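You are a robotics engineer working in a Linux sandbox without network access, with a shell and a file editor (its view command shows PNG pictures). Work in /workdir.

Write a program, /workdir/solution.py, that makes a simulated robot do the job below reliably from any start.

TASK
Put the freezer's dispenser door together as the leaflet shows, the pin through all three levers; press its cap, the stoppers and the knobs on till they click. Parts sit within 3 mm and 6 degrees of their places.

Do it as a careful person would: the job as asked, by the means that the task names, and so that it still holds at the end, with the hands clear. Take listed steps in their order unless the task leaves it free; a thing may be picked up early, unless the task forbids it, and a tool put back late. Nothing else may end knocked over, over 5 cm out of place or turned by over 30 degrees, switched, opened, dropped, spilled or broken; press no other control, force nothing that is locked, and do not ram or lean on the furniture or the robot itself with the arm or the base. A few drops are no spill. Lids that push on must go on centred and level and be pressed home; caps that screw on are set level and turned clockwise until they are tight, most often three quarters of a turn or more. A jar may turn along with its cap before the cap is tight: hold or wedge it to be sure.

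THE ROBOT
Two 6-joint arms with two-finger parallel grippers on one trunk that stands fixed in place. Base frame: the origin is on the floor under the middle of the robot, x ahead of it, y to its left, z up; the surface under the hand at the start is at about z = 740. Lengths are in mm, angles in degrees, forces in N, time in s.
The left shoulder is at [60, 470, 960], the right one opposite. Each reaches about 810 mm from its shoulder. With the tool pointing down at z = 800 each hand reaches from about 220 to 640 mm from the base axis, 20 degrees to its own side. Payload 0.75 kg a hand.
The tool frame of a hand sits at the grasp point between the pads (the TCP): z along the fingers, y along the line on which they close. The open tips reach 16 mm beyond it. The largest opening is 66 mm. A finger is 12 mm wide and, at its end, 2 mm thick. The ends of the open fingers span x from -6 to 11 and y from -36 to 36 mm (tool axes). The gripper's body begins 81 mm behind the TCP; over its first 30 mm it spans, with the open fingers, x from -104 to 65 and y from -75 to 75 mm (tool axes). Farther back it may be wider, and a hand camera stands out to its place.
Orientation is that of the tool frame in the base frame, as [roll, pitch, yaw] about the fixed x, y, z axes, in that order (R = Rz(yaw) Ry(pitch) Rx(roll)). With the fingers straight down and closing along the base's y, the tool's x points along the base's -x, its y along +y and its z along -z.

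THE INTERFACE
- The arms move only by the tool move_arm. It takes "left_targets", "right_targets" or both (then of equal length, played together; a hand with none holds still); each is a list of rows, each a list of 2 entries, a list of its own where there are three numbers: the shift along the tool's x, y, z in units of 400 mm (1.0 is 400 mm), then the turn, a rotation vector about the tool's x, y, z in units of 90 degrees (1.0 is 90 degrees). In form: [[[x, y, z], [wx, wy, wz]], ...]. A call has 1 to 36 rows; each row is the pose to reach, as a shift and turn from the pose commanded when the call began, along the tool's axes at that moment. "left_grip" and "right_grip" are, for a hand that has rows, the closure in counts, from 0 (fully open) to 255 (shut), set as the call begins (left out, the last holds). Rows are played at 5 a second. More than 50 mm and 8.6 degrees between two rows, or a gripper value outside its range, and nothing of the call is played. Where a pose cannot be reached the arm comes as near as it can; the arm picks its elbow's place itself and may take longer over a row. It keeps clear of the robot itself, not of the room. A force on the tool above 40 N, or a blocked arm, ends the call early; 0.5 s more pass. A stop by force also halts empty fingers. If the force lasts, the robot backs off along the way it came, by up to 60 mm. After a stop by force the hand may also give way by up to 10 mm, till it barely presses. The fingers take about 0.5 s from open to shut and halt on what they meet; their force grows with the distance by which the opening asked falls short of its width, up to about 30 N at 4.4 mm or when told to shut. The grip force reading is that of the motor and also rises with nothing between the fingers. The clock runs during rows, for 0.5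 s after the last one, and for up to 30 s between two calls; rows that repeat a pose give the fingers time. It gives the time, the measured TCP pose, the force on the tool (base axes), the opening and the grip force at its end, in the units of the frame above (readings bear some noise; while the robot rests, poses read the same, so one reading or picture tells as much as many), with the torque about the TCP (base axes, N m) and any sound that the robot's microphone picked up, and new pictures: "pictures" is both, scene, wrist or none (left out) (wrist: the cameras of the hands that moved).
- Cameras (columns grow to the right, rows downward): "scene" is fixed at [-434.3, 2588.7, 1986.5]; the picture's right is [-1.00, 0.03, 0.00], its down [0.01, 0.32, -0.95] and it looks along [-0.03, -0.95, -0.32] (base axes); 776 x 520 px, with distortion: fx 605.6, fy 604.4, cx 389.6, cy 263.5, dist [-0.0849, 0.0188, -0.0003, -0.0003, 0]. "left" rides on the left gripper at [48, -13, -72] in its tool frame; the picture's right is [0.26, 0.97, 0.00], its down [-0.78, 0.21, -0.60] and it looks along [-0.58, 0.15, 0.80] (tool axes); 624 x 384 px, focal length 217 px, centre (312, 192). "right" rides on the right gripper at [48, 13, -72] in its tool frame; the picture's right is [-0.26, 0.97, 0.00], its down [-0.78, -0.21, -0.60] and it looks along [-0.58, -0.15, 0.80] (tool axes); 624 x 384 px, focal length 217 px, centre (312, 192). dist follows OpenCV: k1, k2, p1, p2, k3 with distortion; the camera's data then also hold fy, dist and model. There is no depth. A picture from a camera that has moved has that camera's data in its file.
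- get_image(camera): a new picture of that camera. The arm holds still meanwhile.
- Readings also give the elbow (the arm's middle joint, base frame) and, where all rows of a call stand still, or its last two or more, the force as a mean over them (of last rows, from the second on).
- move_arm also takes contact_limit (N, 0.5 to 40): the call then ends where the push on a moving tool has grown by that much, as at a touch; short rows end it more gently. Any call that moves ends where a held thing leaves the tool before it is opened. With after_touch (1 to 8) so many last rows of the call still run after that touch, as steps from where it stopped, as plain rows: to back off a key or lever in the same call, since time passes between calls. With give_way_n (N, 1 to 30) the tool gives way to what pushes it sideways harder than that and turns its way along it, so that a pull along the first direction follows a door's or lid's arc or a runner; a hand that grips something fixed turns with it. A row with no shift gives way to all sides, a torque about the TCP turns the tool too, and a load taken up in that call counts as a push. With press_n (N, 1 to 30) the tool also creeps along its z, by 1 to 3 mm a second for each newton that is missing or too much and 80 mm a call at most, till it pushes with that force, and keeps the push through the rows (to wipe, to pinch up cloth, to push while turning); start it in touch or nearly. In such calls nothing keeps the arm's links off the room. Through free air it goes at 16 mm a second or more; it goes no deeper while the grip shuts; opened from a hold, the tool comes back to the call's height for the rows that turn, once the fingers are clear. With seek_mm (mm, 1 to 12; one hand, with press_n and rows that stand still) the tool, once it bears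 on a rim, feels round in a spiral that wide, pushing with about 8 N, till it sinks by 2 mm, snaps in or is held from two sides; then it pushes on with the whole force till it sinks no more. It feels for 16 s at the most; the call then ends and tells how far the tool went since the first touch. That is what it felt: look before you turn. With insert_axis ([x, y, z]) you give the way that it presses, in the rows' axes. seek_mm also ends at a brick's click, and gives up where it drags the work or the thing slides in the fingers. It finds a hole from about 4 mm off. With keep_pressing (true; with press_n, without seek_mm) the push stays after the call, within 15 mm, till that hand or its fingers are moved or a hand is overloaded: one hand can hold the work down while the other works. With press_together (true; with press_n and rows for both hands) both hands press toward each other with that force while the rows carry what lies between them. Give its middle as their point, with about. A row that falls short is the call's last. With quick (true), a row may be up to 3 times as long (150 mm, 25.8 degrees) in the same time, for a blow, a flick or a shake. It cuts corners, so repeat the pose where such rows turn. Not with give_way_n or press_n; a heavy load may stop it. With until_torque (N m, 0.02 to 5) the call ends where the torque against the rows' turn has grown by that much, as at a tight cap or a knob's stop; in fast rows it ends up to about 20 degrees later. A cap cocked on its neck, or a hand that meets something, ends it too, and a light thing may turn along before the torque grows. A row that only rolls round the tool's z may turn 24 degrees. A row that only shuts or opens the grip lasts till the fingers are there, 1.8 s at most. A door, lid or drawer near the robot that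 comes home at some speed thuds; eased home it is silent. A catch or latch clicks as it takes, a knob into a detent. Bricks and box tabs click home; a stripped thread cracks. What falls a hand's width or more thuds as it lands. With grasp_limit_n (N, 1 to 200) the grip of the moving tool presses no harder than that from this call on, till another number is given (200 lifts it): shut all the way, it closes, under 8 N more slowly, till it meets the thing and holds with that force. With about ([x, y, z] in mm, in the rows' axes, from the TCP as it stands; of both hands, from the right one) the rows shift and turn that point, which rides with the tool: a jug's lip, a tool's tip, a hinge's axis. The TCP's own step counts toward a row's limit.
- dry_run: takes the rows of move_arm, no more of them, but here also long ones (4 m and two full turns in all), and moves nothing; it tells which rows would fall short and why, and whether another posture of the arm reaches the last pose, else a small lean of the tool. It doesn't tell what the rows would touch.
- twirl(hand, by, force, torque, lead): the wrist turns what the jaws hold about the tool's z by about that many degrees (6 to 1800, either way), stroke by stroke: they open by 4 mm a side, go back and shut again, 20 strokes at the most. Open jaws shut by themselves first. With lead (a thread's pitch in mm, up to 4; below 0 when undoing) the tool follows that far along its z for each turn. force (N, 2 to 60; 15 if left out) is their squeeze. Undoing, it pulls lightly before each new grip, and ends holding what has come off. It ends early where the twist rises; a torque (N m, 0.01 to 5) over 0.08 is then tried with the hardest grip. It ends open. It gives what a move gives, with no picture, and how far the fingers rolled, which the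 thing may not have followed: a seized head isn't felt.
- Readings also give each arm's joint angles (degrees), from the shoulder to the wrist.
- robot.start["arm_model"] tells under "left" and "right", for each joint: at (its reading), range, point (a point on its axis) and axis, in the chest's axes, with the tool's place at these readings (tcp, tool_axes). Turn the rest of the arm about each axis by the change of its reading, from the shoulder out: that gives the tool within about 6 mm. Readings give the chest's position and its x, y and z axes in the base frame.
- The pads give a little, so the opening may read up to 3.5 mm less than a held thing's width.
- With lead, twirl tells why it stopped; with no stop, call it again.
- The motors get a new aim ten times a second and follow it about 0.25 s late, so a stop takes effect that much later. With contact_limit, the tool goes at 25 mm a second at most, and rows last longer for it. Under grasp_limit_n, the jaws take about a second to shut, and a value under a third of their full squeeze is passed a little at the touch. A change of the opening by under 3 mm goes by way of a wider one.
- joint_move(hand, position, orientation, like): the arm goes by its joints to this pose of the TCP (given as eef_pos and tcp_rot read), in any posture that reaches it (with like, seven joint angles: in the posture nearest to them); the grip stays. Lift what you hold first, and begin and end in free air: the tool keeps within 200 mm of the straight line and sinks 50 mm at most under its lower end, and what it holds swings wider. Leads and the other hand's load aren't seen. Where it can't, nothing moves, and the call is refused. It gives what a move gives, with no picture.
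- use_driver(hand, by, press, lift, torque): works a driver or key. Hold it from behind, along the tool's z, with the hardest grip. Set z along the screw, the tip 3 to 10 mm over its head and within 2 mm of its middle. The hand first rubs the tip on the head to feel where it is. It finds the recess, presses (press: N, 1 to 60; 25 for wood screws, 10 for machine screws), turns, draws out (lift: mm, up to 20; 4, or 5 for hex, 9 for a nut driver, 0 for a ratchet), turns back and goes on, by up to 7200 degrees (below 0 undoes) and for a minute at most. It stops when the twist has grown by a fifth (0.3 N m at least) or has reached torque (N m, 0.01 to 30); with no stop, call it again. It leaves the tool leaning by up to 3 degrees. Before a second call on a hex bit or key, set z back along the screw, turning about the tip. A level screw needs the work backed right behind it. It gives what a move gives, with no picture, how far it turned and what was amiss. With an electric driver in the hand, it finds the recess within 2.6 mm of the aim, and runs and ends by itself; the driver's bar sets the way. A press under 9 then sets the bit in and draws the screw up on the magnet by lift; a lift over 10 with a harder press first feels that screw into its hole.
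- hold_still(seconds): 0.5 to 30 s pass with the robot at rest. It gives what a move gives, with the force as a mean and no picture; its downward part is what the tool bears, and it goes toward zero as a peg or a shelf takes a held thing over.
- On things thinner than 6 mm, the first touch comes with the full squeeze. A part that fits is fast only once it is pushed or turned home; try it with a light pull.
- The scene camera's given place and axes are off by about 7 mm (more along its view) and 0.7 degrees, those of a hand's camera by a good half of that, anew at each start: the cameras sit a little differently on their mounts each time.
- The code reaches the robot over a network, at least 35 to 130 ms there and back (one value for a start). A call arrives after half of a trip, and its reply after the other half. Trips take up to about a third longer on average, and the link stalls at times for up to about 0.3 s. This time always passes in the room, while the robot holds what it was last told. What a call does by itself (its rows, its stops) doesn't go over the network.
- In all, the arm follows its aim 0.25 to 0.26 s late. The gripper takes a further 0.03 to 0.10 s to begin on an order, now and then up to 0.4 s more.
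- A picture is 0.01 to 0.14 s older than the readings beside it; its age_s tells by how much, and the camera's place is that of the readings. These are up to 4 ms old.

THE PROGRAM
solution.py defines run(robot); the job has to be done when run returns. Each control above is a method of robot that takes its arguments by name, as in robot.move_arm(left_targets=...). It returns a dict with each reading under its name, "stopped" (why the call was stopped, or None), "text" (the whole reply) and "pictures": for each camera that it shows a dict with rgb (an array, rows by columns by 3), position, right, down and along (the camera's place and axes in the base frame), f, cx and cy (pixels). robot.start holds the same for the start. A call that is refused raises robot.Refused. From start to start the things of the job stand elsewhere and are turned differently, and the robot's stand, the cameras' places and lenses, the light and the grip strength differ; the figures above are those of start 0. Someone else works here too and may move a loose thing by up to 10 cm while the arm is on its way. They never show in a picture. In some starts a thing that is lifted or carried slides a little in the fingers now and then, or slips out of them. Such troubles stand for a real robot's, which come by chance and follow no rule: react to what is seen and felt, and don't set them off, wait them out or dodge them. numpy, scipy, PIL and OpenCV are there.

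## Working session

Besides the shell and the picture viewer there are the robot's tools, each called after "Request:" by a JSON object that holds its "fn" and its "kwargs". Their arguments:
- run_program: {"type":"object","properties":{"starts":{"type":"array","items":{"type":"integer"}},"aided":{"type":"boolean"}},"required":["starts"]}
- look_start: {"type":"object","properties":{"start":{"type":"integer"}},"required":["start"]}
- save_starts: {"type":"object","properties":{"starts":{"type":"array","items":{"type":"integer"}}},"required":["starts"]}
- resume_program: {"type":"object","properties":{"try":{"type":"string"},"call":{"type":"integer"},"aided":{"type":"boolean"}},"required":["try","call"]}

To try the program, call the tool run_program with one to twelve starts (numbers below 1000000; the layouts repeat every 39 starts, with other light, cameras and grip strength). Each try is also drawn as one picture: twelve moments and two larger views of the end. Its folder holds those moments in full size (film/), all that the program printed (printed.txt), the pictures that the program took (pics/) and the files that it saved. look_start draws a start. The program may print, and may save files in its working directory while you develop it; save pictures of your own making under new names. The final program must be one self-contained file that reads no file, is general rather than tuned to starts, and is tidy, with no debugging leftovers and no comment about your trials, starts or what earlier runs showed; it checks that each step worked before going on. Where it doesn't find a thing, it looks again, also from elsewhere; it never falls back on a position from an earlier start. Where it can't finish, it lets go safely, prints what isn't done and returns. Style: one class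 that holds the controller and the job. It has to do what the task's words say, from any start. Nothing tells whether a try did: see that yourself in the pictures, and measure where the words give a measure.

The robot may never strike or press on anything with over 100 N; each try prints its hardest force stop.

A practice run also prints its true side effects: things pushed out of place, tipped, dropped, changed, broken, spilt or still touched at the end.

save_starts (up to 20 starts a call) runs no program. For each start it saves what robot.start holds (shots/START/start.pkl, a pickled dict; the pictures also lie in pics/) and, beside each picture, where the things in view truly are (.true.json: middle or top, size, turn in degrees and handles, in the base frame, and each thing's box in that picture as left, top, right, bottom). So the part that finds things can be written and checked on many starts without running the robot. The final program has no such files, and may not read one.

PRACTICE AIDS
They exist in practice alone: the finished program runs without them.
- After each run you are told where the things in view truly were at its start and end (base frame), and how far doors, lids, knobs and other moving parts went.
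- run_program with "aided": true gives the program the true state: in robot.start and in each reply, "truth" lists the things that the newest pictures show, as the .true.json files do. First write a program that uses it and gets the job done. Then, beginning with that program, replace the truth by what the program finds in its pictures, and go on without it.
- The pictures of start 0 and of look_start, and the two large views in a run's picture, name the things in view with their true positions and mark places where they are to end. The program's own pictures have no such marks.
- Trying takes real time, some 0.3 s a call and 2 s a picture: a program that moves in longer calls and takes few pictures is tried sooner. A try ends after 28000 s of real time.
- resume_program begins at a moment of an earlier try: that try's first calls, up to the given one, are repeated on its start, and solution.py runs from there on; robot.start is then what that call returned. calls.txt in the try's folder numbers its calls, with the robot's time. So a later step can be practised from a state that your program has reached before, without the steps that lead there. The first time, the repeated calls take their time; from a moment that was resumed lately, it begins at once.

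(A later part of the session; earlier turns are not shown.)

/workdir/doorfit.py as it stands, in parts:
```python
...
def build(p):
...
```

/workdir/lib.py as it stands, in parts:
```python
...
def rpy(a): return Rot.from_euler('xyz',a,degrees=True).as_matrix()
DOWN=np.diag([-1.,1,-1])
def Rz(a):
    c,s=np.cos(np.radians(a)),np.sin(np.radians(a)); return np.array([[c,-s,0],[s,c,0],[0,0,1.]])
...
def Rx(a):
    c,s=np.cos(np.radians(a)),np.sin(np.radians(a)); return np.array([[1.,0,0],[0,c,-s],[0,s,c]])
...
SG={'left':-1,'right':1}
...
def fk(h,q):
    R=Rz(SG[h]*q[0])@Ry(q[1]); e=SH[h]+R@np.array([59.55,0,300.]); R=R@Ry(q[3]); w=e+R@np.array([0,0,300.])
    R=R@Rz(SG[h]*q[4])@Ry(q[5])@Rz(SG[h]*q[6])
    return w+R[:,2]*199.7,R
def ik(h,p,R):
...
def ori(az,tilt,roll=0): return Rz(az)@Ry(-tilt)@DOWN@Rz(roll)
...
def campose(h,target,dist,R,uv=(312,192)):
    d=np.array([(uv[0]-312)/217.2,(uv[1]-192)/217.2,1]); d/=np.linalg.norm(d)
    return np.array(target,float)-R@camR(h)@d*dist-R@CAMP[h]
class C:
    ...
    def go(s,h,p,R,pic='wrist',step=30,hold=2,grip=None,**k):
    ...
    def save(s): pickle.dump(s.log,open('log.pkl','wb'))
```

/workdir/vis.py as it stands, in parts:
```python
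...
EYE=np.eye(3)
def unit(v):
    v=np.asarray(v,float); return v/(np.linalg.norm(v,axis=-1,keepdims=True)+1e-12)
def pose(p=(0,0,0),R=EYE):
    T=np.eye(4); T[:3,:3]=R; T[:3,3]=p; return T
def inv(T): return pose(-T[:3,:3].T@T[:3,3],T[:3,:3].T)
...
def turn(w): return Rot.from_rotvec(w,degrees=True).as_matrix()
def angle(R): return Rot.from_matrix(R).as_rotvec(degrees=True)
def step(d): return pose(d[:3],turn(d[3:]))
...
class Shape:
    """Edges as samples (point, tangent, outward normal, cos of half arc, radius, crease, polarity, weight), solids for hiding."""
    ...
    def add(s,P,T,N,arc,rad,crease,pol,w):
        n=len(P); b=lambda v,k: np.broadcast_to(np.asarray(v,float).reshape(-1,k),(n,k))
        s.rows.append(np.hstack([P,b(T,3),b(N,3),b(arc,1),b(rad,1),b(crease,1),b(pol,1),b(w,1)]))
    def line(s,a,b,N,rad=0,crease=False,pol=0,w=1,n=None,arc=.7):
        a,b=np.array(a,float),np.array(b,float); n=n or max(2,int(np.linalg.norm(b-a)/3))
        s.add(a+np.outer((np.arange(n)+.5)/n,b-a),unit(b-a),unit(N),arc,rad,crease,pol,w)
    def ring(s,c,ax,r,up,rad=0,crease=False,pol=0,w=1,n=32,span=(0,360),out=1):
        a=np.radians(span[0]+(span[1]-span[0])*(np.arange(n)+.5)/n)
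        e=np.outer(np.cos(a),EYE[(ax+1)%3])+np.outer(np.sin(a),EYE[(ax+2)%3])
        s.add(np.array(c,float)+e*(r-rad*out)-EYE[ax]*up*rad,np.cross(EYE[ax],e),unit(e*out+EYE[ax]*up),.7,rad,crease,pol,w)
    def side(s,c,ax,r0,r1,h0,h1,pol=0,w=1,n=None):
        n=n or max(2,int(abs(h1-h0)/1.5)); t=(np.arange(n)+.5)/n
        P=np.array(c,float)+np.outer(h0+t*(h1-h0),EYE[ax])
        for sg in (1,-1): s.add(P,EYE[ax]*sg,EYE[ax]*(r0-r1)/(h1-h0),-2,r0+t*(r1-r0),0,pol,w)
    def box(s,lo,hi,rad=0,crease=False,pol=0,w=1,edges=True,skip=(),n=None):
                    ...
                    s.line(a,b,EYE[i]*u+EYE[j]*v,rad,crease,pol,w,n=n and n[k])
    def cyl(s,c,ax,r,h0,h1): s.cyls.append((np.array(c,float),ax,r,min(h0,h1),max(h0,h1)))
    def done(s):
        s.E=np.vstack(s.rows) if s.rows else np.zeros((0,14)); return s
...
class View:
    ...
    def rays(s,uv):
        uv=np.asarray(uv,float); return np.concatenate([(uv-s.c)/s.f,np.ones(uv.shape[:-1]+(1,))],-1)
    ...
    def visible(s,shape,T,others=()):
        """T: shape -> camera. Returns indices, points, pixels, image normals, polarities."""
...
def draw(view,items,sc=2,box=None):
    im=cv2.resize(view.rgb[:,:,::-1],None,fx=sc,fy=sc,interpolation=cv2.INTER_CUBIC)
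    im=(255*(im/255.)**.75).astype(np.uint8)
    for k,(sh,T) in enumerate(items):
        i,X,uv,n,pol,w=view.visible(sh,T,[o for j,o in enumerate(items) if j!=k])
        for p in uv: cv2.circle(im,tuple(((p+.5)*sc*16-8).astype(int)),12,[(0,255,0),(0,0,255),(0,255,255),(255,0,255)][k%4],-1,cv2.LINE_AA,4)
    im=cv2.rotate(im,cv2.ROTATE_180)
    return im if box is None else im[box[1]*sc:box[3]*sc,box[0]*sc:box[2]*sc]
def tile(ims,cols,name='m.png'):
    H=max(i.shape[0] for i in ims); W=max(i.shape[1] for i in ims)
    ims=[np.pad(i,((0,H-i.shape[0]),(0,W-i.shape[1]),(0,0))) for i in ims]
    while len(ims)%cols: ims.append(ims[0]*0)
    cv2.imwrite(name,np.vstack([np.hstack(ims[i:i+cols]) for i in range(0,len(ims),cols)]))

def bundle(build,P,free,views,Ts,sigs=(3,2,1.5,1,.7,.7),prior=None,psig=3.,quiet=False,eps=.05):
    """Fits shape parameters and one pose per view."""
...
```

View /workdir/m.png

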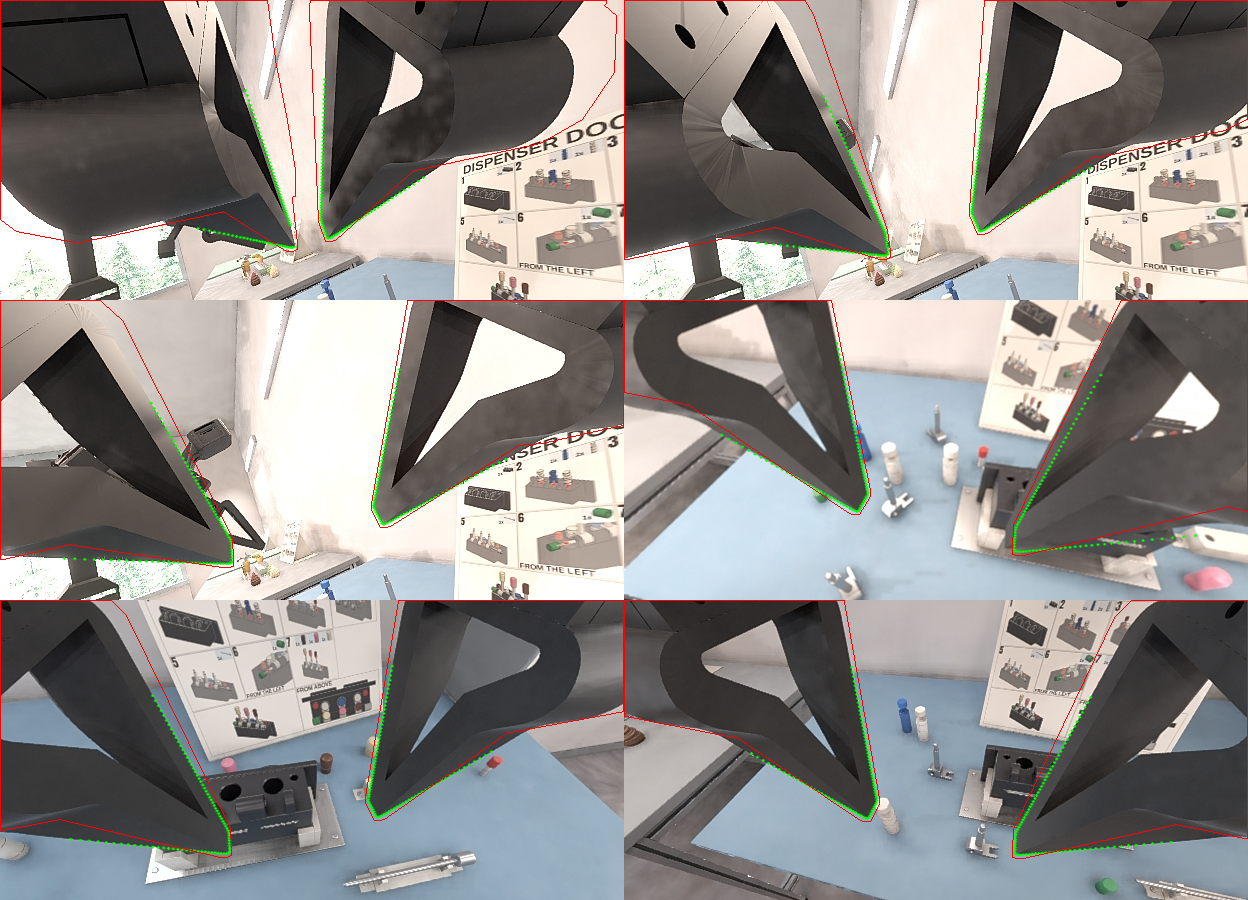

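```bash
cd /workdir
cat >> vis.py <<'E'

def shift_search(v,shape,T,reach=40,others=()):
    """Best image shift of the outline; returns the pose turned about the camera so that it is shifted so."""
    i,X,uv,n,pol,w=v.visible(shape,T,others)
    if not hasattr(v,'ori'):
        v.ori=[]; lum=v.img.mean(2)*.5+25
        for a in np.radians(np.arange(8)*22.5):
            c,s=np.cos(a),np.sin(a); g=np.maximum(np.linalg.norm(v.gx*c+v.gy*s,axis=2)-1.5*np.linalg.norm(v.gy*c-v.gx*s,axis=2)-1,0)/lum
            g=(g/(g+.12)).astype(np.float32)
            if v.mask is not None: g[v.mask]=0
            v.ori.append(np.pad(cv2.GaussianBlur(cv2.dilate(g,np.ones((3,3))),(0,0),1),100))
    k=np.round(np.degrees(np.arctan2(n[:,1],n[:,0]))/22.5).astype(int)%8; S=0
    for (x,y),b,ww in zip(uv.round().astype(int)+100,k,w): S=S+ww*v.ori[b][y-reach:y+reach+1,x-reach:x+reach+1]
    y,x=np.unravel_index(S.argmax(),S.shape); c=uv.mean(0)
    a,b=unit(v.rays(c)),unit(v.rays(c+[x-reach,y-reach]))
    return pose((0,0,0),Rot.from_rotvec(np.cross(a,b)).as_matrix())@T,S.max()/w.sum()
E
cat > partfit.py <<'E'
from vis import *
O=(0,0,0)
def drum(s,r0,r1,z0,z1,f0=0,f1=0,c=O,crease=True):
    s.side(c,2,r0,r1,z0+f0,z1-f1,n=14); s.cyl(c,2,min(r0,r1),z0+.3*(f0 or 0),z1-.3*(f1 or 0))
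def rim(s,r,z,up,f=0,c=O,crease=True): s.ring(np.array(c)+[0,0,z],2,r,up,f,crease=crease,n=32)
def valve(p):
    g=type('o',(),p); s=Shape()
    drum(s,g.r,g.r,0,g.z1,2,.5); rim(s,g.r,0,-1,g.f0); rim(s,g.r,g.z1,1,.5)
    drum(s,g.rn,g.rn,g.z1,g.z2); drum(s,g.rh,g.rh,g.z2,88,.5,1); rim(s,g.rh,g.z2,-1,.5); rim(s,g.rh,88,1,g.f1,crease=False)
    return s.done()
def stopper(p):
    g=type('o',(),p); s=Shape()
    drum(s,g.r,g.r,0,g.z1,1,0); rim(s,g.r,0,-1,g.f0)
    drum(s,g.rh,g.rh,g.z1,48,.5,2); rim(s,g.rh,g.z1,-1,.5); rim(s,g.rh,48,1,g.f1,crease=False)
    return s.done()
def knob(p):
    g=type('o',(),p); s=Shape()
    drum(s,g.r0,g.r1,0,g.z1,1,0); rim(s,g.r0,0,-1,g.f0); drum(s,g.r1,g.r2,g.z1,g.z2); drum(s,g.r2,g.r3,g.z2,42)
    for r,z,a in ((g.r2,g.z2,.25),(g.r3,42,2)):
        s.ring((0,0,z),2,r,a,0,n=32); s.rows[-1][:,9]=.93
    return s.done()
def cap(p):
    g=type('o',(),p); s=Shape()
    drum(s,g.r,g.r,0,24,1,1); rim(s,g.r,0,-1,g.f0); rim(s,g.r,24,1,g.f1,crease=False)
    return s.done()
def pin(p):
    g=type('o',(),p); s=Shape()
    drum(s,g.rh,g.rh,0,g.z1,1,1); rim(s,g.rh,0,-1,1); rim(s,g.rh,g.z1,1,1)
    s.side(O,2,g.r,g.r,g.z1,g.z2,n=80); s.cyl(O,2,g.r,g.z1,g.z2); s.side(O,2,g.r,g.rt,g.z2,196,n=8); rim(s,g.rt,196,1)
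    return s.done()
def lever(p):
    g=type('o',(),p); s=Shape(); c=(g.sx,0,0); hub=(0,0,g.hz)
    drum(s,g.rs,g.rs,g.bz,g.sz,0,.5,c); rim(s,g.rs,g.sz,1,.5,c); drum(s,g.rp,g.rp,g.sz,90,0,1,c); rim(s,g.rp,90,1,1,c,crease=False)
    s.cyl(hub,1,g.hr,-g.w,g.w); s.side(hub,1,g.hr,g.hr,-g.w,g.w,n=10)
    s.box((0,-g.w,0),(g.bx,g.w,g.bz),.5,crease=True,skip=[(0,-1)],n=(8,10,8))
    s.box((g.bx,-g.fw,g.fz0),(g.nx,g.fw,g.fz),.3,crease=True,skip=[(0,-1),(0,1)],n=(6,8,3))
    s.line((g.nx,-g.gap,g.fz),(g.nx,g.gap,g.fz),(1,0,1),crease=True,n=6)
    for k in (-1,1):
        s.ring((0,k*g.w,g.hz),1,g.hr,k,.5,crease=True,span=(180,360),n=18); s.ring((0,k*g.w,g.hz),1,g.cr,k,crease=True,out=-1,n=20)
        s.box((g.nx,k*g.gap,g.fz0),(g.tx,k*g.fw,g.fz),.3,crease=True,skip=[(0,-1),(0,1)],n=(8,3,3))
        for z,u in ((g.fz,1),(g.fz0,-1)):
            s.line((g.tx,k*g.gap,z),(g.ex,k*g.ti,z),(.4,-k,u),crease=True,n=3); s.line((g.tx,k*g.fw,z),(g.ex,k*g.to,z),(.4,k,u),crease=True,n=3); s.line((g.ex,k*g.ti,z),(g.ex,k*g.to,z),(1,0,u),crease=True,n=2)
    return s.done()
A=pickle.load(open('runs/005_start0/log.pkl','rb')); B=pickle.load(open('runs/006_start0/log.pkl','rb'))
def run(name,build,P,free,obs,boxsz=90):
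    views=[];Ts=[]
    for r,W in obs:
        h=r['hand']; v=View(r['pictures'][h],cv2.imread(f'mask_{h}.png',0)>0); views.append(v)
        fix={'right':pose((0,0,0),turn([0,0,0])),'left':pose((0,0,0),turn([0,0,0]))}[h]
        Ts.append(shift_search(v,build(P),inv(v.given)@W,30)[0])
    pr=[.02,.02,.02,.1,.1,.1]
    _,Ts=bundle(build,P,[],views,Ts,sigs=(4,3,2),prior=pr,quiet=True)
    P,Ts=bundle(build,P,free,views,Ts,sigs=(2.5,2,1.5,1,.7,.7),prior=pr)
    print(name,{k:round(float(v),1) for k,v in P.items()}); ims=[]
    for v,T in zip(views,Ts):
        uv=v.visible(build(P),T)[2]; c=(np.array([623,383])-(uv.min(0)+uv.max(0))/2).astype(int); r=int(max(np.ptp(uv,axis=0))/2+8)
        im=draw(v,[(build(P),T)],4,(max(c[0]-r,0),max(c[1]-r,0),c[0]+r,c[1]+r)); ims.append(cv2.resize(im,(380,380*im.shape[0]//im.shape[1]),interpolation=cv2.INTER_AREA))
    return ims
if __name__=='__main__':
    ims=[]
    W=pose((313,282,740),Rz(-40-90))@pose((-16,0,0))
    P=dict(sx=4,rs=6,rp=4.5,sz=74,bz=23,hz=11.5,hr=11.5,w=11,bx=15,fw=11,fz0=0,fz=8,nx=27,gap=5.5,tx=40,ex=44,ti=7.5,to=9,cr=5.5)
    ims+=run('lever',lever,P,[k for k in P if k not in('fz0',)],[(B[i],W) for i in (2,3,4,5,6,9,10,11)])[2::2]
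    P=dict(r=13,z1=62,z2=75,rn=5,rh=12.5,f0=2,f1=1)
    ims+=run('valve',valve,P,list(P),[(B[19],pose((565,367,740))),(B[20],pose((565,367,740))),(A[30],pose((541,178,740)))])[:3]
    P=dict(r=5,z1=30,rh=9,f0=1,f1=2)
    ims+=run('stopper',stopper,P,list(P),[(B[28],pose((606,-309,740))),(B[29],pose((606,-309,740))),(A[31],pose((594,123,740))),(A[27],pose((606,-309,740)))])[1:3]
    P=dict(r0=11,r1=11.5,z1=15,r2=12.5,z2=36,r3=9,f0=1)
    ims+=run('knob',knob,P,['r0','r1','z2','r3','f0'],[(B[25],pose((428,-201,740))),(B[29],pose((587,-360,740))),(A[11],pose((621,-230,740))),(A[17],pose((428,-201,740))),(A[18],pose((428,-201,740))),(A[19],pose((428,-201,740)))])[:2]
    P=dict(r=10,f0=1,f1=1.5)
    ims+=run('cap',cap,P,list(P),[(B[i],pose((447,406,740))) for i in (15,16)])[1:]
    P=dict(rh=10,z1=24,r=4,z2=186,rt=2)
    ims+=run('pin',pin,P,list(P),[(A[i],pose((345,-324,762),Rx(-90))) for i in (24,25,26)])[1:2]
    tile(ims,4)
E
time python3 partfit.py
```

```text
[(184, 0.31, 0.62), (283, 0.34, 0.49), (295, 0.28, 0.45), (300, 0.32, 0.53), (298, 0.42, 0.46), (289, 0.44, 0.41), (298, 0.36, 0.44), (300, 0.29, 0.47)]
lever {'sx': 5.4, 'rs': 6.0, 'rp': 4.0, 'sz': 74.8, 'bz': 18.2, 'hz': 9.3, 'hr': 9.8, 'w': 11.4, 'bx': 17.1, 'fw': 11.0, 'fz0': 0.0, 'fz': 0.2, 'nx': 25.5, 'gap': 4.7, 'tx': 38.3, 'ex': 47.7, 'ti': 4.8, 'to': 9.5, 'cr': 9.5}
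[(122, 0.65, 0.3), (144, 0.63, 0.25), (129, 0.59, 0.27)]
valve {'r': 13.1, 'z1': 60.9, 'z2': 74.4, 'rn': 5.1, 'rh': 12.0, 'f0': 1.1, 'f1': 1.0}
[(79, 0.72, 0.23), (86, 0.72, 0.18), (98, 0.67, 0.24), (41, 0.65, 0.38)]
stopper {'r': 5.1, 'z1': 29.8, 'rh': 9.0, 'f0': 1.9, 'f1': 2.0}
[(103, 0.5, 0.26), (91, 0.68, 0.33), (109, 0.58, 0.22), (106, 0.63, 0.2), (104, 0.56, 0.32), (64, 0.62, 0.44)]
knob {'r0': 11.6, 'r1': 11.5, 'z1': 15.0, 'r2': 12.5, 'z2': 37.4, 'r3': 10.8, 'f0': 2.9}
[(52, 0.62, 0.31), (56, 0.74, 0.13)]
cap {'r': 10.0, 'f0': 0.9, 'f1': 1.8}
[(263, 0.42, 0.56), (267, 0.38, 0.66), (263, 0.38, 0.55)]
pin {'rh': 7.9, 'z1': 24.0, 'r': 2.4, 'z2': 185.5, 'rt': 4.9}
real	0m9.933s
user	0m10.235s
sys	0m1.236s
```

View /workdir/m.png

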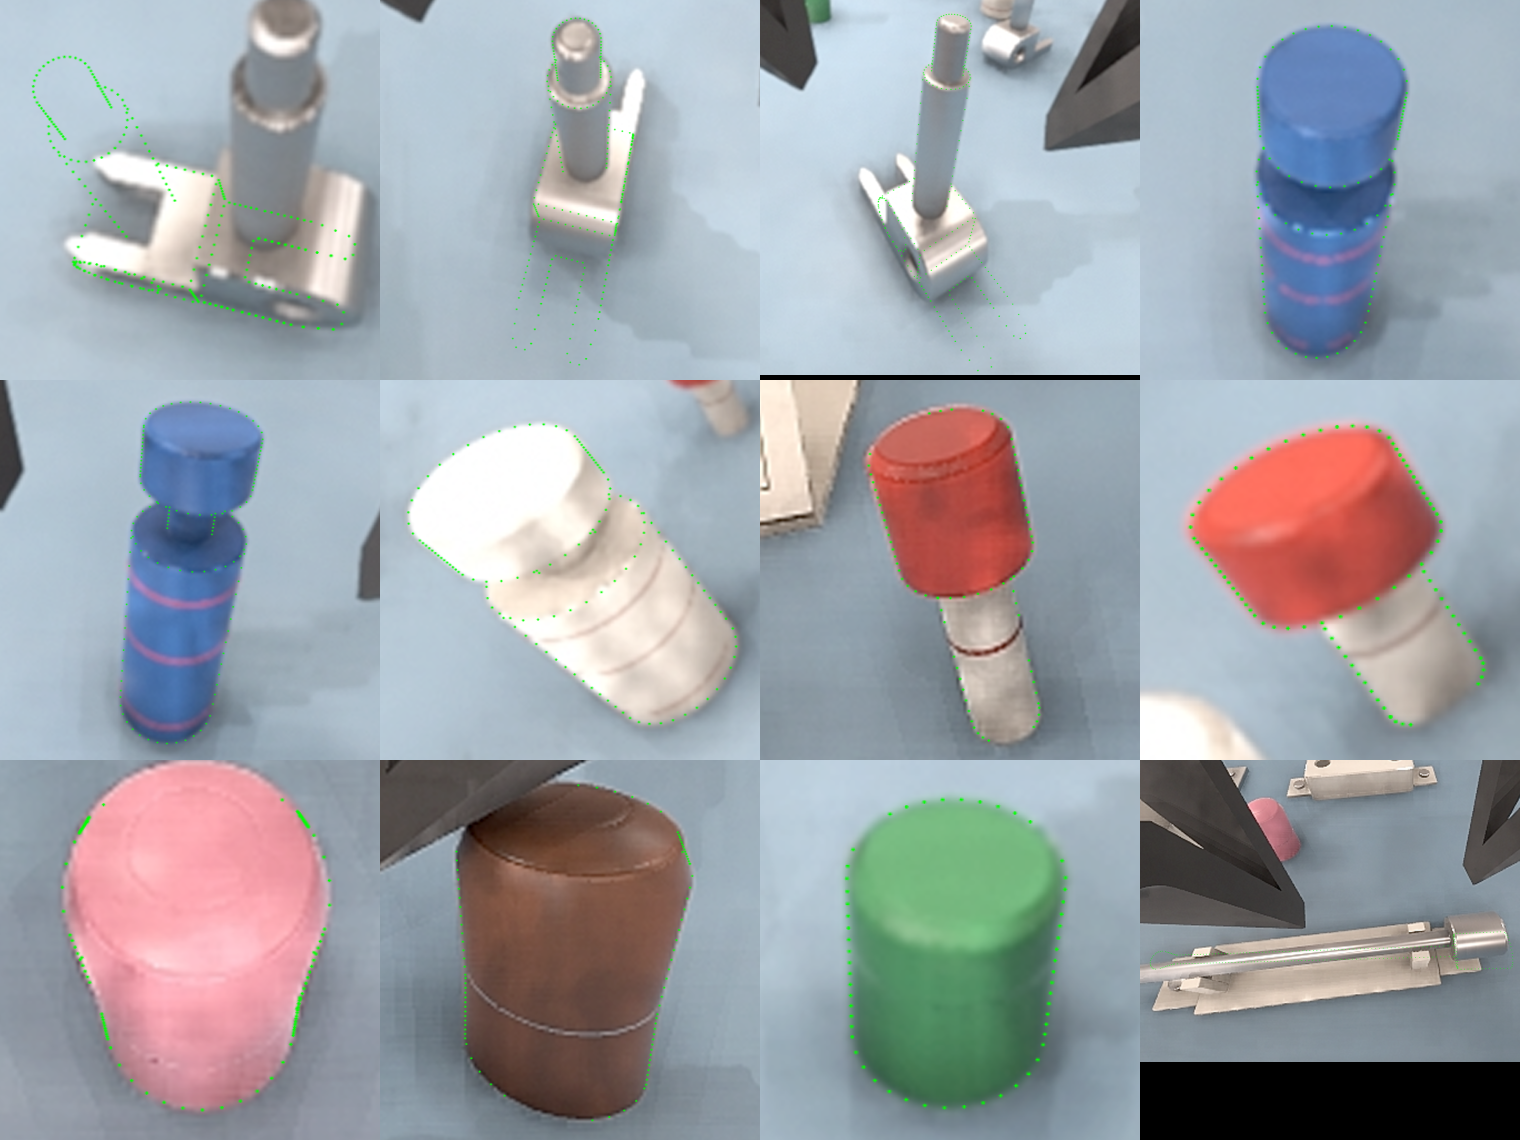

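```bash
cd /workdir && python3 - <<'E'
s=open('vis.py').read()
s=s.replace("    def cyl(s,c,ax","""    def lathe(s,prof,c=(0,0,0),gap=1.5,pol=0,counts=None):
        \"\"\"prof: (r, z) from the bottom's rim to the top's rim.\"\"\"
        Q=np.array([(0,prof[0][1])]+list(prof)+[(0,prof[-1][1])],float); d=unit(np.diff(Q,axis=0)); n=d[:,::-1]*[1,-1]
        for j in range(1,len(Q)-1):
            (r,z),(r1,z1)=Q[j],Q[j+1]
            if z1-z>2.5: s.side(c,2,r,r1,z,z1,pol,n=counts or max(2,int((z1-z)/gap)))
            if z1>z: s.cyl(c,2,min(r,r1),z-.36,z1+.36)
            if d[j-1,0]*d[j,1]-d[j-1,1]*d[j,0]>.02:
                m=unit(n[j-1]+n[j]); a=np.radians((np.arange(32)+.5)*360/32); e=np.c_[np.cos(a),np.sin(a),0*a]
                s.add(np.array(c)+e*r+[0,0,z],np.cross(EYE[2],e),e*m[0]+EYE[2]*m[1],m@n[j],0,m@n[j]<.8,pol,min(1,r/7))
    def cyl(s,c,ax""")
open('vis.py','w').write(s)
s=open('partfit.py').read()
s=s[:s.index("if __name__")]+'''
def knob(p):
    g=type('o',(),p); s=Shape(); s.lathe([(g.r0,0),(g.ra,g.za),(g.r1,g.z1),(12.5,g.z2),(g.r3,g.z3),(g.r4,42)],counts=8); return s.done()
def pin(p):
    g=type('o',(),p); s=Shape(); s.lathe([(9,0),(10,1),(10,g.z1-1),(9,g.z1),(g.r,g.z1),(g.r,g.z2),(g.rt,196)],counts=30); return s.done()
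if __name__=='__main__':
    ims=[]
    W=pose((313,282,740),Rz(-40+90))@pose((-16,0,0))
    P=dict(sx=4,rs=6,rp=4.2,sz=74,bz=23,hz=11.5,hr=11.5,w=11,bx=15,fw=11,fz0=0,fz=8,nx=27,gap=5.5,tx=40,ex=44,ti=7.5,to=9,cr=5.5)
    ims+=run('lever',lever,P,[k for k in P if k not in('fz0',)],[(B[i],W) for i in (2,3,4,5,6,9,10,11)])
    P=dict(r0=10,ra=11,za=1,r1=11,z1=15,z2=33,r3=11,z3=39,r4=6)
    ims+=run('knob',knob,P,['r0','ra','r1','z2','r3','z3','r4'],[(B[25],pose((428,-201,740))),(B[29],pose((587,-360,740))),(A[11],pose((621,-230,740))),(A[17],pose((428,-201,740))),(A[18],pose((428,-201,740))),(A[19],pose((428,-201,740)))])[1:3]
    P=dict(z1=24,r=4,z2=186,rt=2)
    ims+=run('pin',pin,P,list(P),[(A[i],pose((345,-226,762),Rz(5))@pose((0,-98,0),Rx(-90))) for i in (24,25,26)])[1:3]
    tile(ims,4)
'''
open('partfit.py','w').write(s)
E
time python3 partfit.py
```

```text
[(262, 0.58, 0.42), (295, 0.59, 0.46), (283, 0.6, 0.3), (258, 0.57, 0.46), (237, 0.63, 0.39), (235, 0.53, 0.51), (271, 0.59, 0.41), (283, 0.54, 0.45)]
lever {'sx': 6.3, 'rs': 6.3, 'rp': 4.2, 'sz': 74.1, 'bz': 18.5, 'hz': 9.1, 'hr': 10.7, 'w': 11.7, 'bx': 17.3, 'fw': 11.9, 'fz0': 0.0, 'fz': 0.4, 'nx': 28.8, 'gap': 6.0, 'tx': 40.7, 'ex': 45.3, 'ti': 8.2, 'to': 9.7, 'cr': 10.5}
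[(89, 0.54, 0.36), (77, 0.62, 0.38), (98, 0.58, 0.42), (96, 0.57, 0.3), (96, 0.51, 0.29), (53, 0.65, 0.34)]
knob {'r0': 10.5, 'ra': 11.4, 'za': 1.0, 'r1': 11.3, 'z1': 15.0, 'z2': 29.7, 'r3': 11.5, 'z3': 38.6, 'r4': 6.6}Traceback (most recent call last):
  File "/workdir/partfit.py", line 72, in <module>
    ims+=run('pin',pin,P,list(P),[(A[i],pose((345,-226,762),Rz(5))@pose((0,-98,0),Rx(-90))) for i in (24,25,26)])[1:3]
         ~~~^^^^^^^^^^^^^^^^^^^^^^^^^^^^^^^^^^^^^^^^^^^^^^^^^^^^^^^^^^^^^^^^^^^^^^^^^^^^^^^^^^^^^^^^^^^^^^^^^^^^^
  File "/workdir/partfit.py", line 53, in run
    P,Ts=bundle(build,P,free,views,Ts,sigs=(2.5,2,1.5,1,.7,.7),prior=pr)
         ~~~~~~^^^^^^^^^^^^^^^^^^^^^^^^^^^^^^^^^^^^^^^^^^^^^^^^^^^^^^^^^
  File "/workdir/vis.py", line 144, in bundle
    for k,a in enumerate(alt): J[:,k]=np.clip(((v.px(app(T,a.outline(eye)[0][i]))-uv)*n).sum(1)/eps,-10,10)
                                                           ~~~~~~~~~~~~~~~~~^^^
IndexError: index 354 is out of bounds for axis 0 with size 340

real	0m7.241s
user	0m8.135s
sys	0m0.806s
```

View /workdir/m.png

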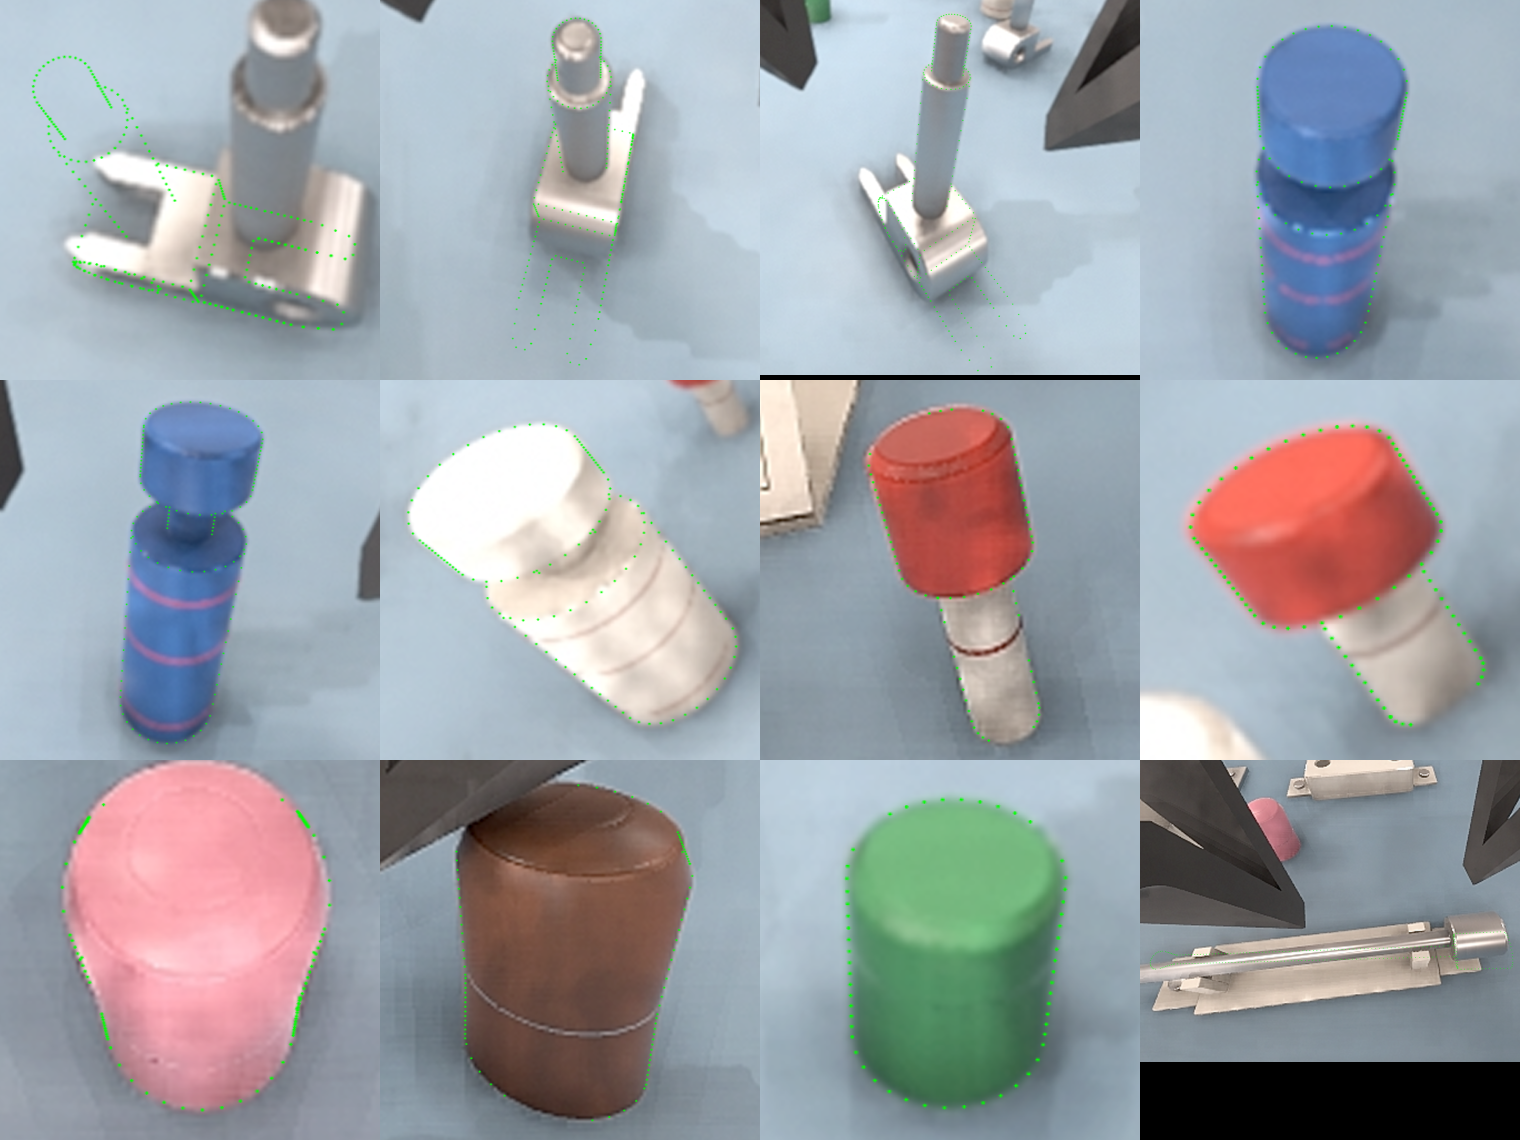

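```bash
cd /workdir && python3 - <<'E'
s=open('partfit.py').read()
s=s.replace("s.lathe([(9,0),(10,1),(10,g.z1-1),(9,g.z1),(g.r,g.z1),(g.r,g.z2),(g.rt,196)],counts=30)","s.lathe([(9,0),(10,1),(10,g.z1-1),(9,g.z1),(g.r,g.z1),(g.r,g.z2),(min(g.rt,3),196)],counts=30)")
s=s.replace("hub=(0,0,g.hz)","g.hz=g.hr; g.bz=2*g.hr; hub=(0,0,g.hz)")
s=s.replace("P=dict(sx=4,rs=6,rp=4.2,sz=74,bz=23,hz=11.5,hr=11.5,w=11,bx=15,fw=11,fz0=0,fz=8,nx=27,gap=5.5,tx=40,ex=44,ti=7.5,to=9,cr=5.5)","P=dict(sx=6,rs=6,rp=4,sz=74,hr=11,w=11,bx=17,fw=11,fz0=0,fz=5,nx=28,gap=5.7,tx=40,ex=45,ti=8,to=9,cr=5.5)")
s=s.replace("[k for k in P if k not in('fz0',)]","[k for k in P if k not in('w','cr')]")
open('partfit.py','w').write(s)
E
time python3 partfit.py
```

```text
[(254, 0.6, 0.39), (295, 0.59, 0.44), (283, 0.59, 0.38), (259, 0.56, 0.54), (235, 0.61, 0.43), (234, 0.55, 0.49), (275, 0.56, 0.4), (282, 0.55, 0.42)]
lever {'sx': 5.7, 'rs': 6.0, 'rp': 4.0, 'sz': 75.0, 'hr': 11.0, 'w': 11.0, 'bx': 16.2, 'fw': 11.3, 'fz0': 4.1, 'fz': 4.4, 'nx': 27.1, 'gap': 5.7, 'tx': 38.3, 'ex': 42.8, 'ti': 7.9, 'to': 9.2, 'cr': 5.5}
[(89, 0.54, 0.36), (77, 0.62, 0.38), (98, 0.58, 0.42), (96, 0.57, 0.3), (96, 0.51, 0.29), (53, 0.65, 0.34)]
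knob {'r0': 10.5, 'ra': 11.4, 'za': 1.0, 'r1': 11.3, 'z1': 15.0, 'z2': 29.7, 'r3': 11.5, 'z3': 38.6, 'r4': 6.6}Traceback (most recent call last):
  File "/workdir/partfit.py", line 72, in <module>
    ims+=run('pin',pin,P,list(P),[(A[i],pose((345,-226,762),Rz(5))@pose((0,-98,0),Rx(-90))) for i in (24,25,26)])[1:3]
         ~~~^^^^^^^^^^^^^^^^^^^^^^^^^^^^^^^^^^^^^^^^^^^^^^^^^^^^^^^^^^^^^^^^^^^^^^^^^^^^^^^^^^^^^^^^^^^^^^^^^^^^^
  File "/workdir/partfit.py", line 53, in run
    P,Ts=bundle(build,P,free,views,Ts,sigs=(2.5,2,1.5,1,.7,.7),prior=pr)
         ~~~~~~^^^^^^^^^^^^^^^^^^^^^^^^^^^^^^^^^^^^^^^^^^^^^^^^^^^^^^^^^
  File "/workdir/vis.py", line 144, in bundle
    for k,a in enumerate(alt): J[:,k]=np.clip(((v.px(app(T,a.outline(eye)[0][i]))-uv)*n).sum(1)/eps,-10,10)
                                                           ~~~~~~~~~~~~~~~~~^^^
IndexError: index 354 is out of bounds for axis 0 with size 340

real	0m6.339s
user	0m7.297s
sys	0m0.641s
```

```bash
cd /workdir && python3 - <<'E'
s=open('partfit.py').read()
i=s.index("    P=dict(r0=10,ra=11"); s=s[:i]+"    tile([ims[k] for k in (1,2,6,7)]+[cv2.resize(cv2.rotate(cv2.imread(f),cv2.ROTATE_180)[b[1]:b[3],b[0]:b[2]],(380,380),interpolation=cv2.INTER_CUBIC) for f,b in (('v/b11.png',(245,250,355,360)),('v/b10.png',(260,240,370,350)),('v/a18.png',(35,220,125,310)),('v/a16.png',(0,250,90,340)))],4)\n"
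open('partfit.py','w').write(s)
E
python3 partfit.py >/dev/null
```

```text
(no output)
```

View /workdir/m.png

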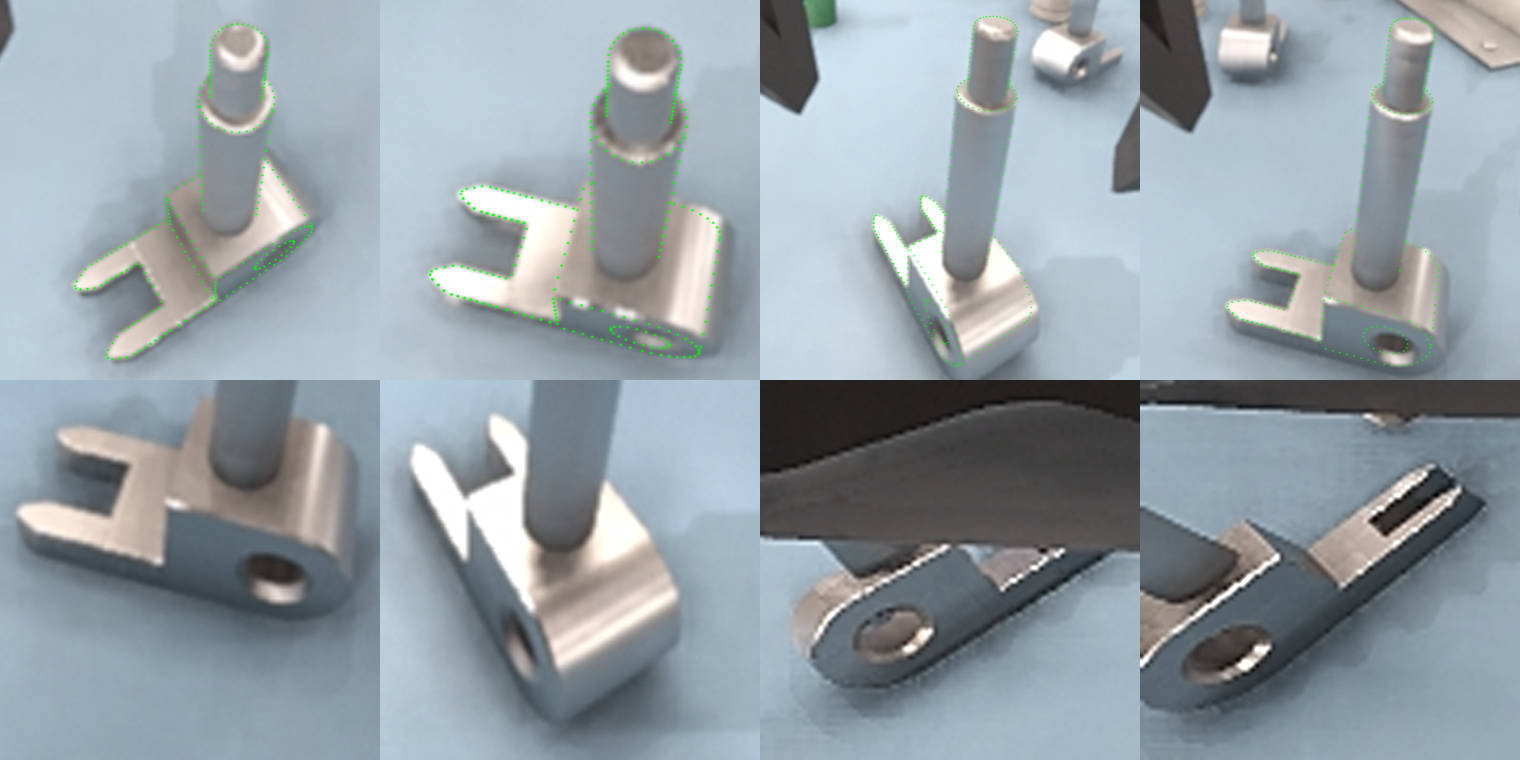

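```bash
cd /workdir && python3 - <<'E'
s=open('partfit.py').read()
s=s.replace("P=dict(sx=6,rs=6,rp=4,sz=74,hr=11,w=11,bx=17,fw=11,fz0=0,fz=5,nx=28,gap=5.7,tx=40,ex=45,ti=8,to=9,cr=5.5)","P=dict(sx=8,rs=6,rp=4,sz=76,hr=12,w=11,bx=18,fw=11,fz0=0,fz=8,nx=28.5,gap=5.7,tx=40,ex=44,ti=8,to=9,cr=6)")
s=s.replace("not in('w','cr')","not in('w','cr','hr','fz0','ex')")
open('partfit.py','w').write(s)
s=open('partfit.py').read().replace("_,Ts=bundle(build,P,[],views,Ts,sigs=(4,3,2)","_,Ts=bundle(build,P,[],views,Ts,sigs=(3,2,1.5,1)").replace("sigs=(2.5,2,1.5,1,.7,.7),prior=pr","sigs=(1.2,1,.7,.7),prior=pr")
open('partfit.py','w').write(s)
E
python3 partfit.py; python3 -c "
import cv2; cv2.imwrite('m.png',cv2.imread('m.png')[:380])"
cat > kin0.py <<'E'
from vis import *
from scipy.optimize import least_squares
P,Ts=pickle.load(open('doorfit.pkl','rb')); L=pickle.load(open('runs/005_start0/log.pkl','rb'))
h='right'; mount=None
data=[]
for i,T in Ts.items():
    if L[i]['hand']!=h: continue
    Wc=pose((469+3.4,0,800))@inv(T); r=L[i]
    q=ik(h,r[h+'_eef_pos'],rpy(r[h+'_tcp_rot'])); v=View(r['pictures'][h]); M=inv(pose(*fk(h,q)))@v.given
    data.append((i,q,Wc,M))
M0=data[0][3]@pose(); M0[:3,3]+=[-4+.8,-3.5,1.3]
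J=[0,1,3,4,5,6]
def res(x,show=False):
    o=[]
    for i,q,Wc,M in data:
        qq=q.copy(); qq[J]+=x[:6]; T=pose(*fk(h,qq))@M0@step(np.r_[0,0,0,x[6:9]]); e=np.r_[T[:3,3]-Wc[:3,3]+x[9:12],angle(T[:3,:3]@Wc[:3,:3].T)]
        if show: print(i,q,e)
        o+=list(e*[1,1,1,4,4,4])
    return np.r_[o,x[6:9]/.4,x[9:12]/1]
r=least_squares(res,np.zeros(12)); print(r.x); res(r.x,True)
E
python3 kin0.py
```

```text
[(251, 0.59, 0.4), (287, 0.58, 0.38), (284, 0.56, 0.34), (255, 0.55, 0.48), (237, 0.6, 0.4), (234, 0.59, 0.49), (270, 0.59, 0.35), (282, 0.6, 0.36)]
lever {'sx': 8.0, 'rs': 5.9, 'rp': 3.9, 'sz': 75.1, 'hr': 12.0, 'w': 11.0, 'bx': 18.1, 'fw': 11.1, 'fz0': 0.0, 'fz': 7.8, 'nx': 28.9, 'gap': 5.6, 'tx': 39.9, 'ex': 44.0, 'ti': 7.5, 'to': 9.0, 'cr': 6.0}
[-0.38 -0.54  0.03  1.62 -0.68  4.92  0.13  0.26 -0.25 -2.07 -0.92 -1.24]
14 [47.06 41.07  0.   60.28 -1.07 69.9   6.84] [ 0.37  0.73  1.11 -0.05  0.31 -0.11]
16 [ 55.62  38.11   0.    68.19 -10.59  63.59  44.36] [-0.86  0.49 -1.08  0.05 -0.37 -0.14]
17 [ 60.26  35.44   0.    83.6  -24.81  46.53  60.2 ] [ 0.42 -1.39 -0.94  0.01 -0.33  0.39]
18 [ 66.36  38.15   0.    84.19 -34.93  42.89  74.17] [ 0.98 -4.26 -1.7   0.07 -0.42  0.93]
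21 [ 38.61  26.2    0.    85.1   10.65  57.18 -41.3 ] [ 0.19  1.13  0.92 -0.01  0.01 -0.21]
22 [ 32.17  29.26   0.    87.64  28.74  55.83 -82.84] [ 0.98  0.58  1.43  0.05 -0.06 -0.24]
13 [49.13 51.85  0.   33.48 -1.01 80.    4.37] [ 0.11  0.59  0.61 -0.04  0.33  0.  ]
15 [48.49 42.94  0.   54.32 -0.17 83.05 28.41] [-0.52  1.13  0.49 -0.05  0.04 -0.1 ]
19 [ 63.54  31.36   0.    99.74 -40.45  35.73  78.96] [ 0.13 -0.33 -0.45 -0.08 -0.04 -0.24]
20 [ 65.47  21.31   0.    99.51 -33.21  45.59  71.48] [ 0.45  0.86  0.22 -0.19  0.46 -0.32]
23 [ 39.82  30.45   0.    72.53   0.47  77.23 -60.39] [-0.17  1.38  0.63  0.01 -0.15 -0.14]
```

View /workdir/m.png

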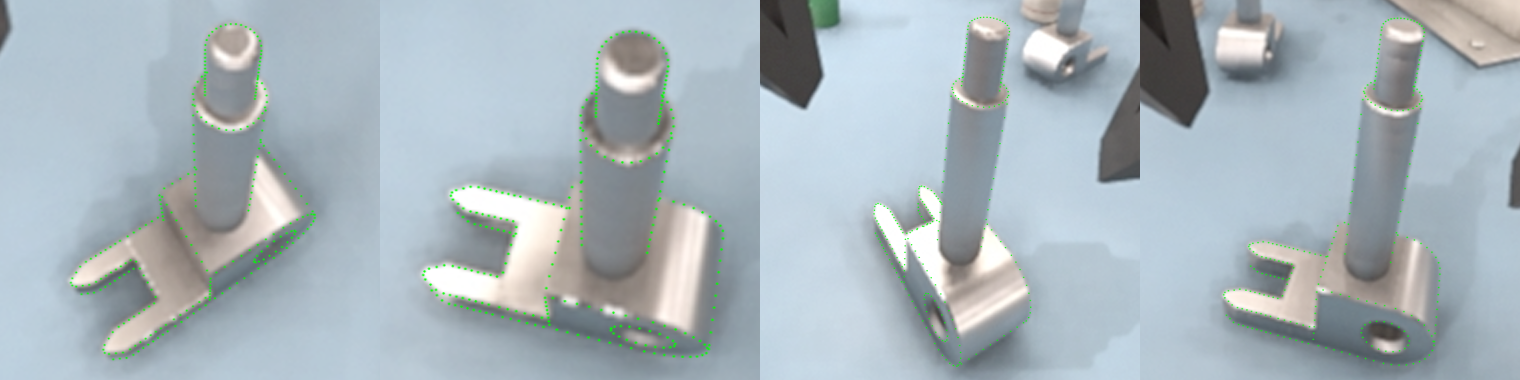

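```bash
cd /workdir
cat > solution.py <<'E'
import sys; sys.path.insert(0,'/workdir')
from lib import *
J=[0,1,3,4,5,6]
def run(robot):
    c=C(robot)
    def sync(h,p,R):
        r=robot.joint_move(hand=h,position=list(map(float,p)),orientation=list(Rot.from_matrix(R).as_euler('xyz',degrees=True)))
        c.cmd[h]=(np.array(p,float),R); r['hand']=h; r['cmd']=c.cmd[h]; r['tag']='sync'; c.log.append(r); return r
    def goq(h,q,tag,pic=None,hold=0,n=None):
        r=c.go(h,*fk(h,q),pic=pic,hold=hold); r['tag']=tag; return r
    r=sync('left',[330,330,1010],DOWN); print(r['text'][-300:])
    h='right'; p=[440,-60,930]; R=ori(45,15); sync(h,p,R); q0=ik(h,p,R); e=np.zeros(7); e[J]=1
    seq=list(np.arange(0,2.51,.25))+list(np.arange(2.25,-2.51,-.25))+list(np.arange(-2.25,2.01,.25))
    for i,a in enumerate(seq): goq(h,q0+e*a*[1,.8,0,-1,1,1,1],'loop','wrist' if i%5==0 else None)
    robot.hold_still(seconds=3); goq(h,q0+e*a*[1,.8,0,-1,1,1,1],'rest')
    rng=np.random.default_rng(0)
    for i in range(40): goq(h,q0+e*rng.uniform(-2,2,7),'rand',hold=i%3)
    for h in ('right','left'):
        s=SG[h]; k=0
        while k<22:
            az=s*rng.uniform(0,100); t=rng.uniform(0,45); R=ori(az,t,rng.uniform(-25,25))
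            p=campose(h,[455,-s*rng.uniform(0,60),830],rng.uniform(150,270),R,(312,130)); q=ik(h,p,R)
            if q is None or p[2]<915+t or abs(q[6])>150 or q[5]<15 or q[5]>110 or q[1]>65: continue
            c.go(h,p,R,hold=1)['tag']='cal'; k+=1
        if h=='right': c.go(h,[330,-330,1010],DOWN,pic=None)
    c.go('left',[400,110,960],ori(-90,0),pic=None)
    c.go('right',[400,-80,1080],ori(75,45),pic=None)
    for az,t,ro in ((-90,0,0),(-45,0,0),(0,0,0),(45,0,0),(90,0,0),(-90,80,0)):
        c.go('left',[400,110 if t==0 else 40,960 if t==0 else 1000],ori(az,t,ro),pic=None); l=c.last
        r=robot.get_image(camera='right'); r={**l,**r}; r['hand']='right'; r['tag']='body'; c.log.append(r)
    c.save()
E
```

```text
(no output)
```

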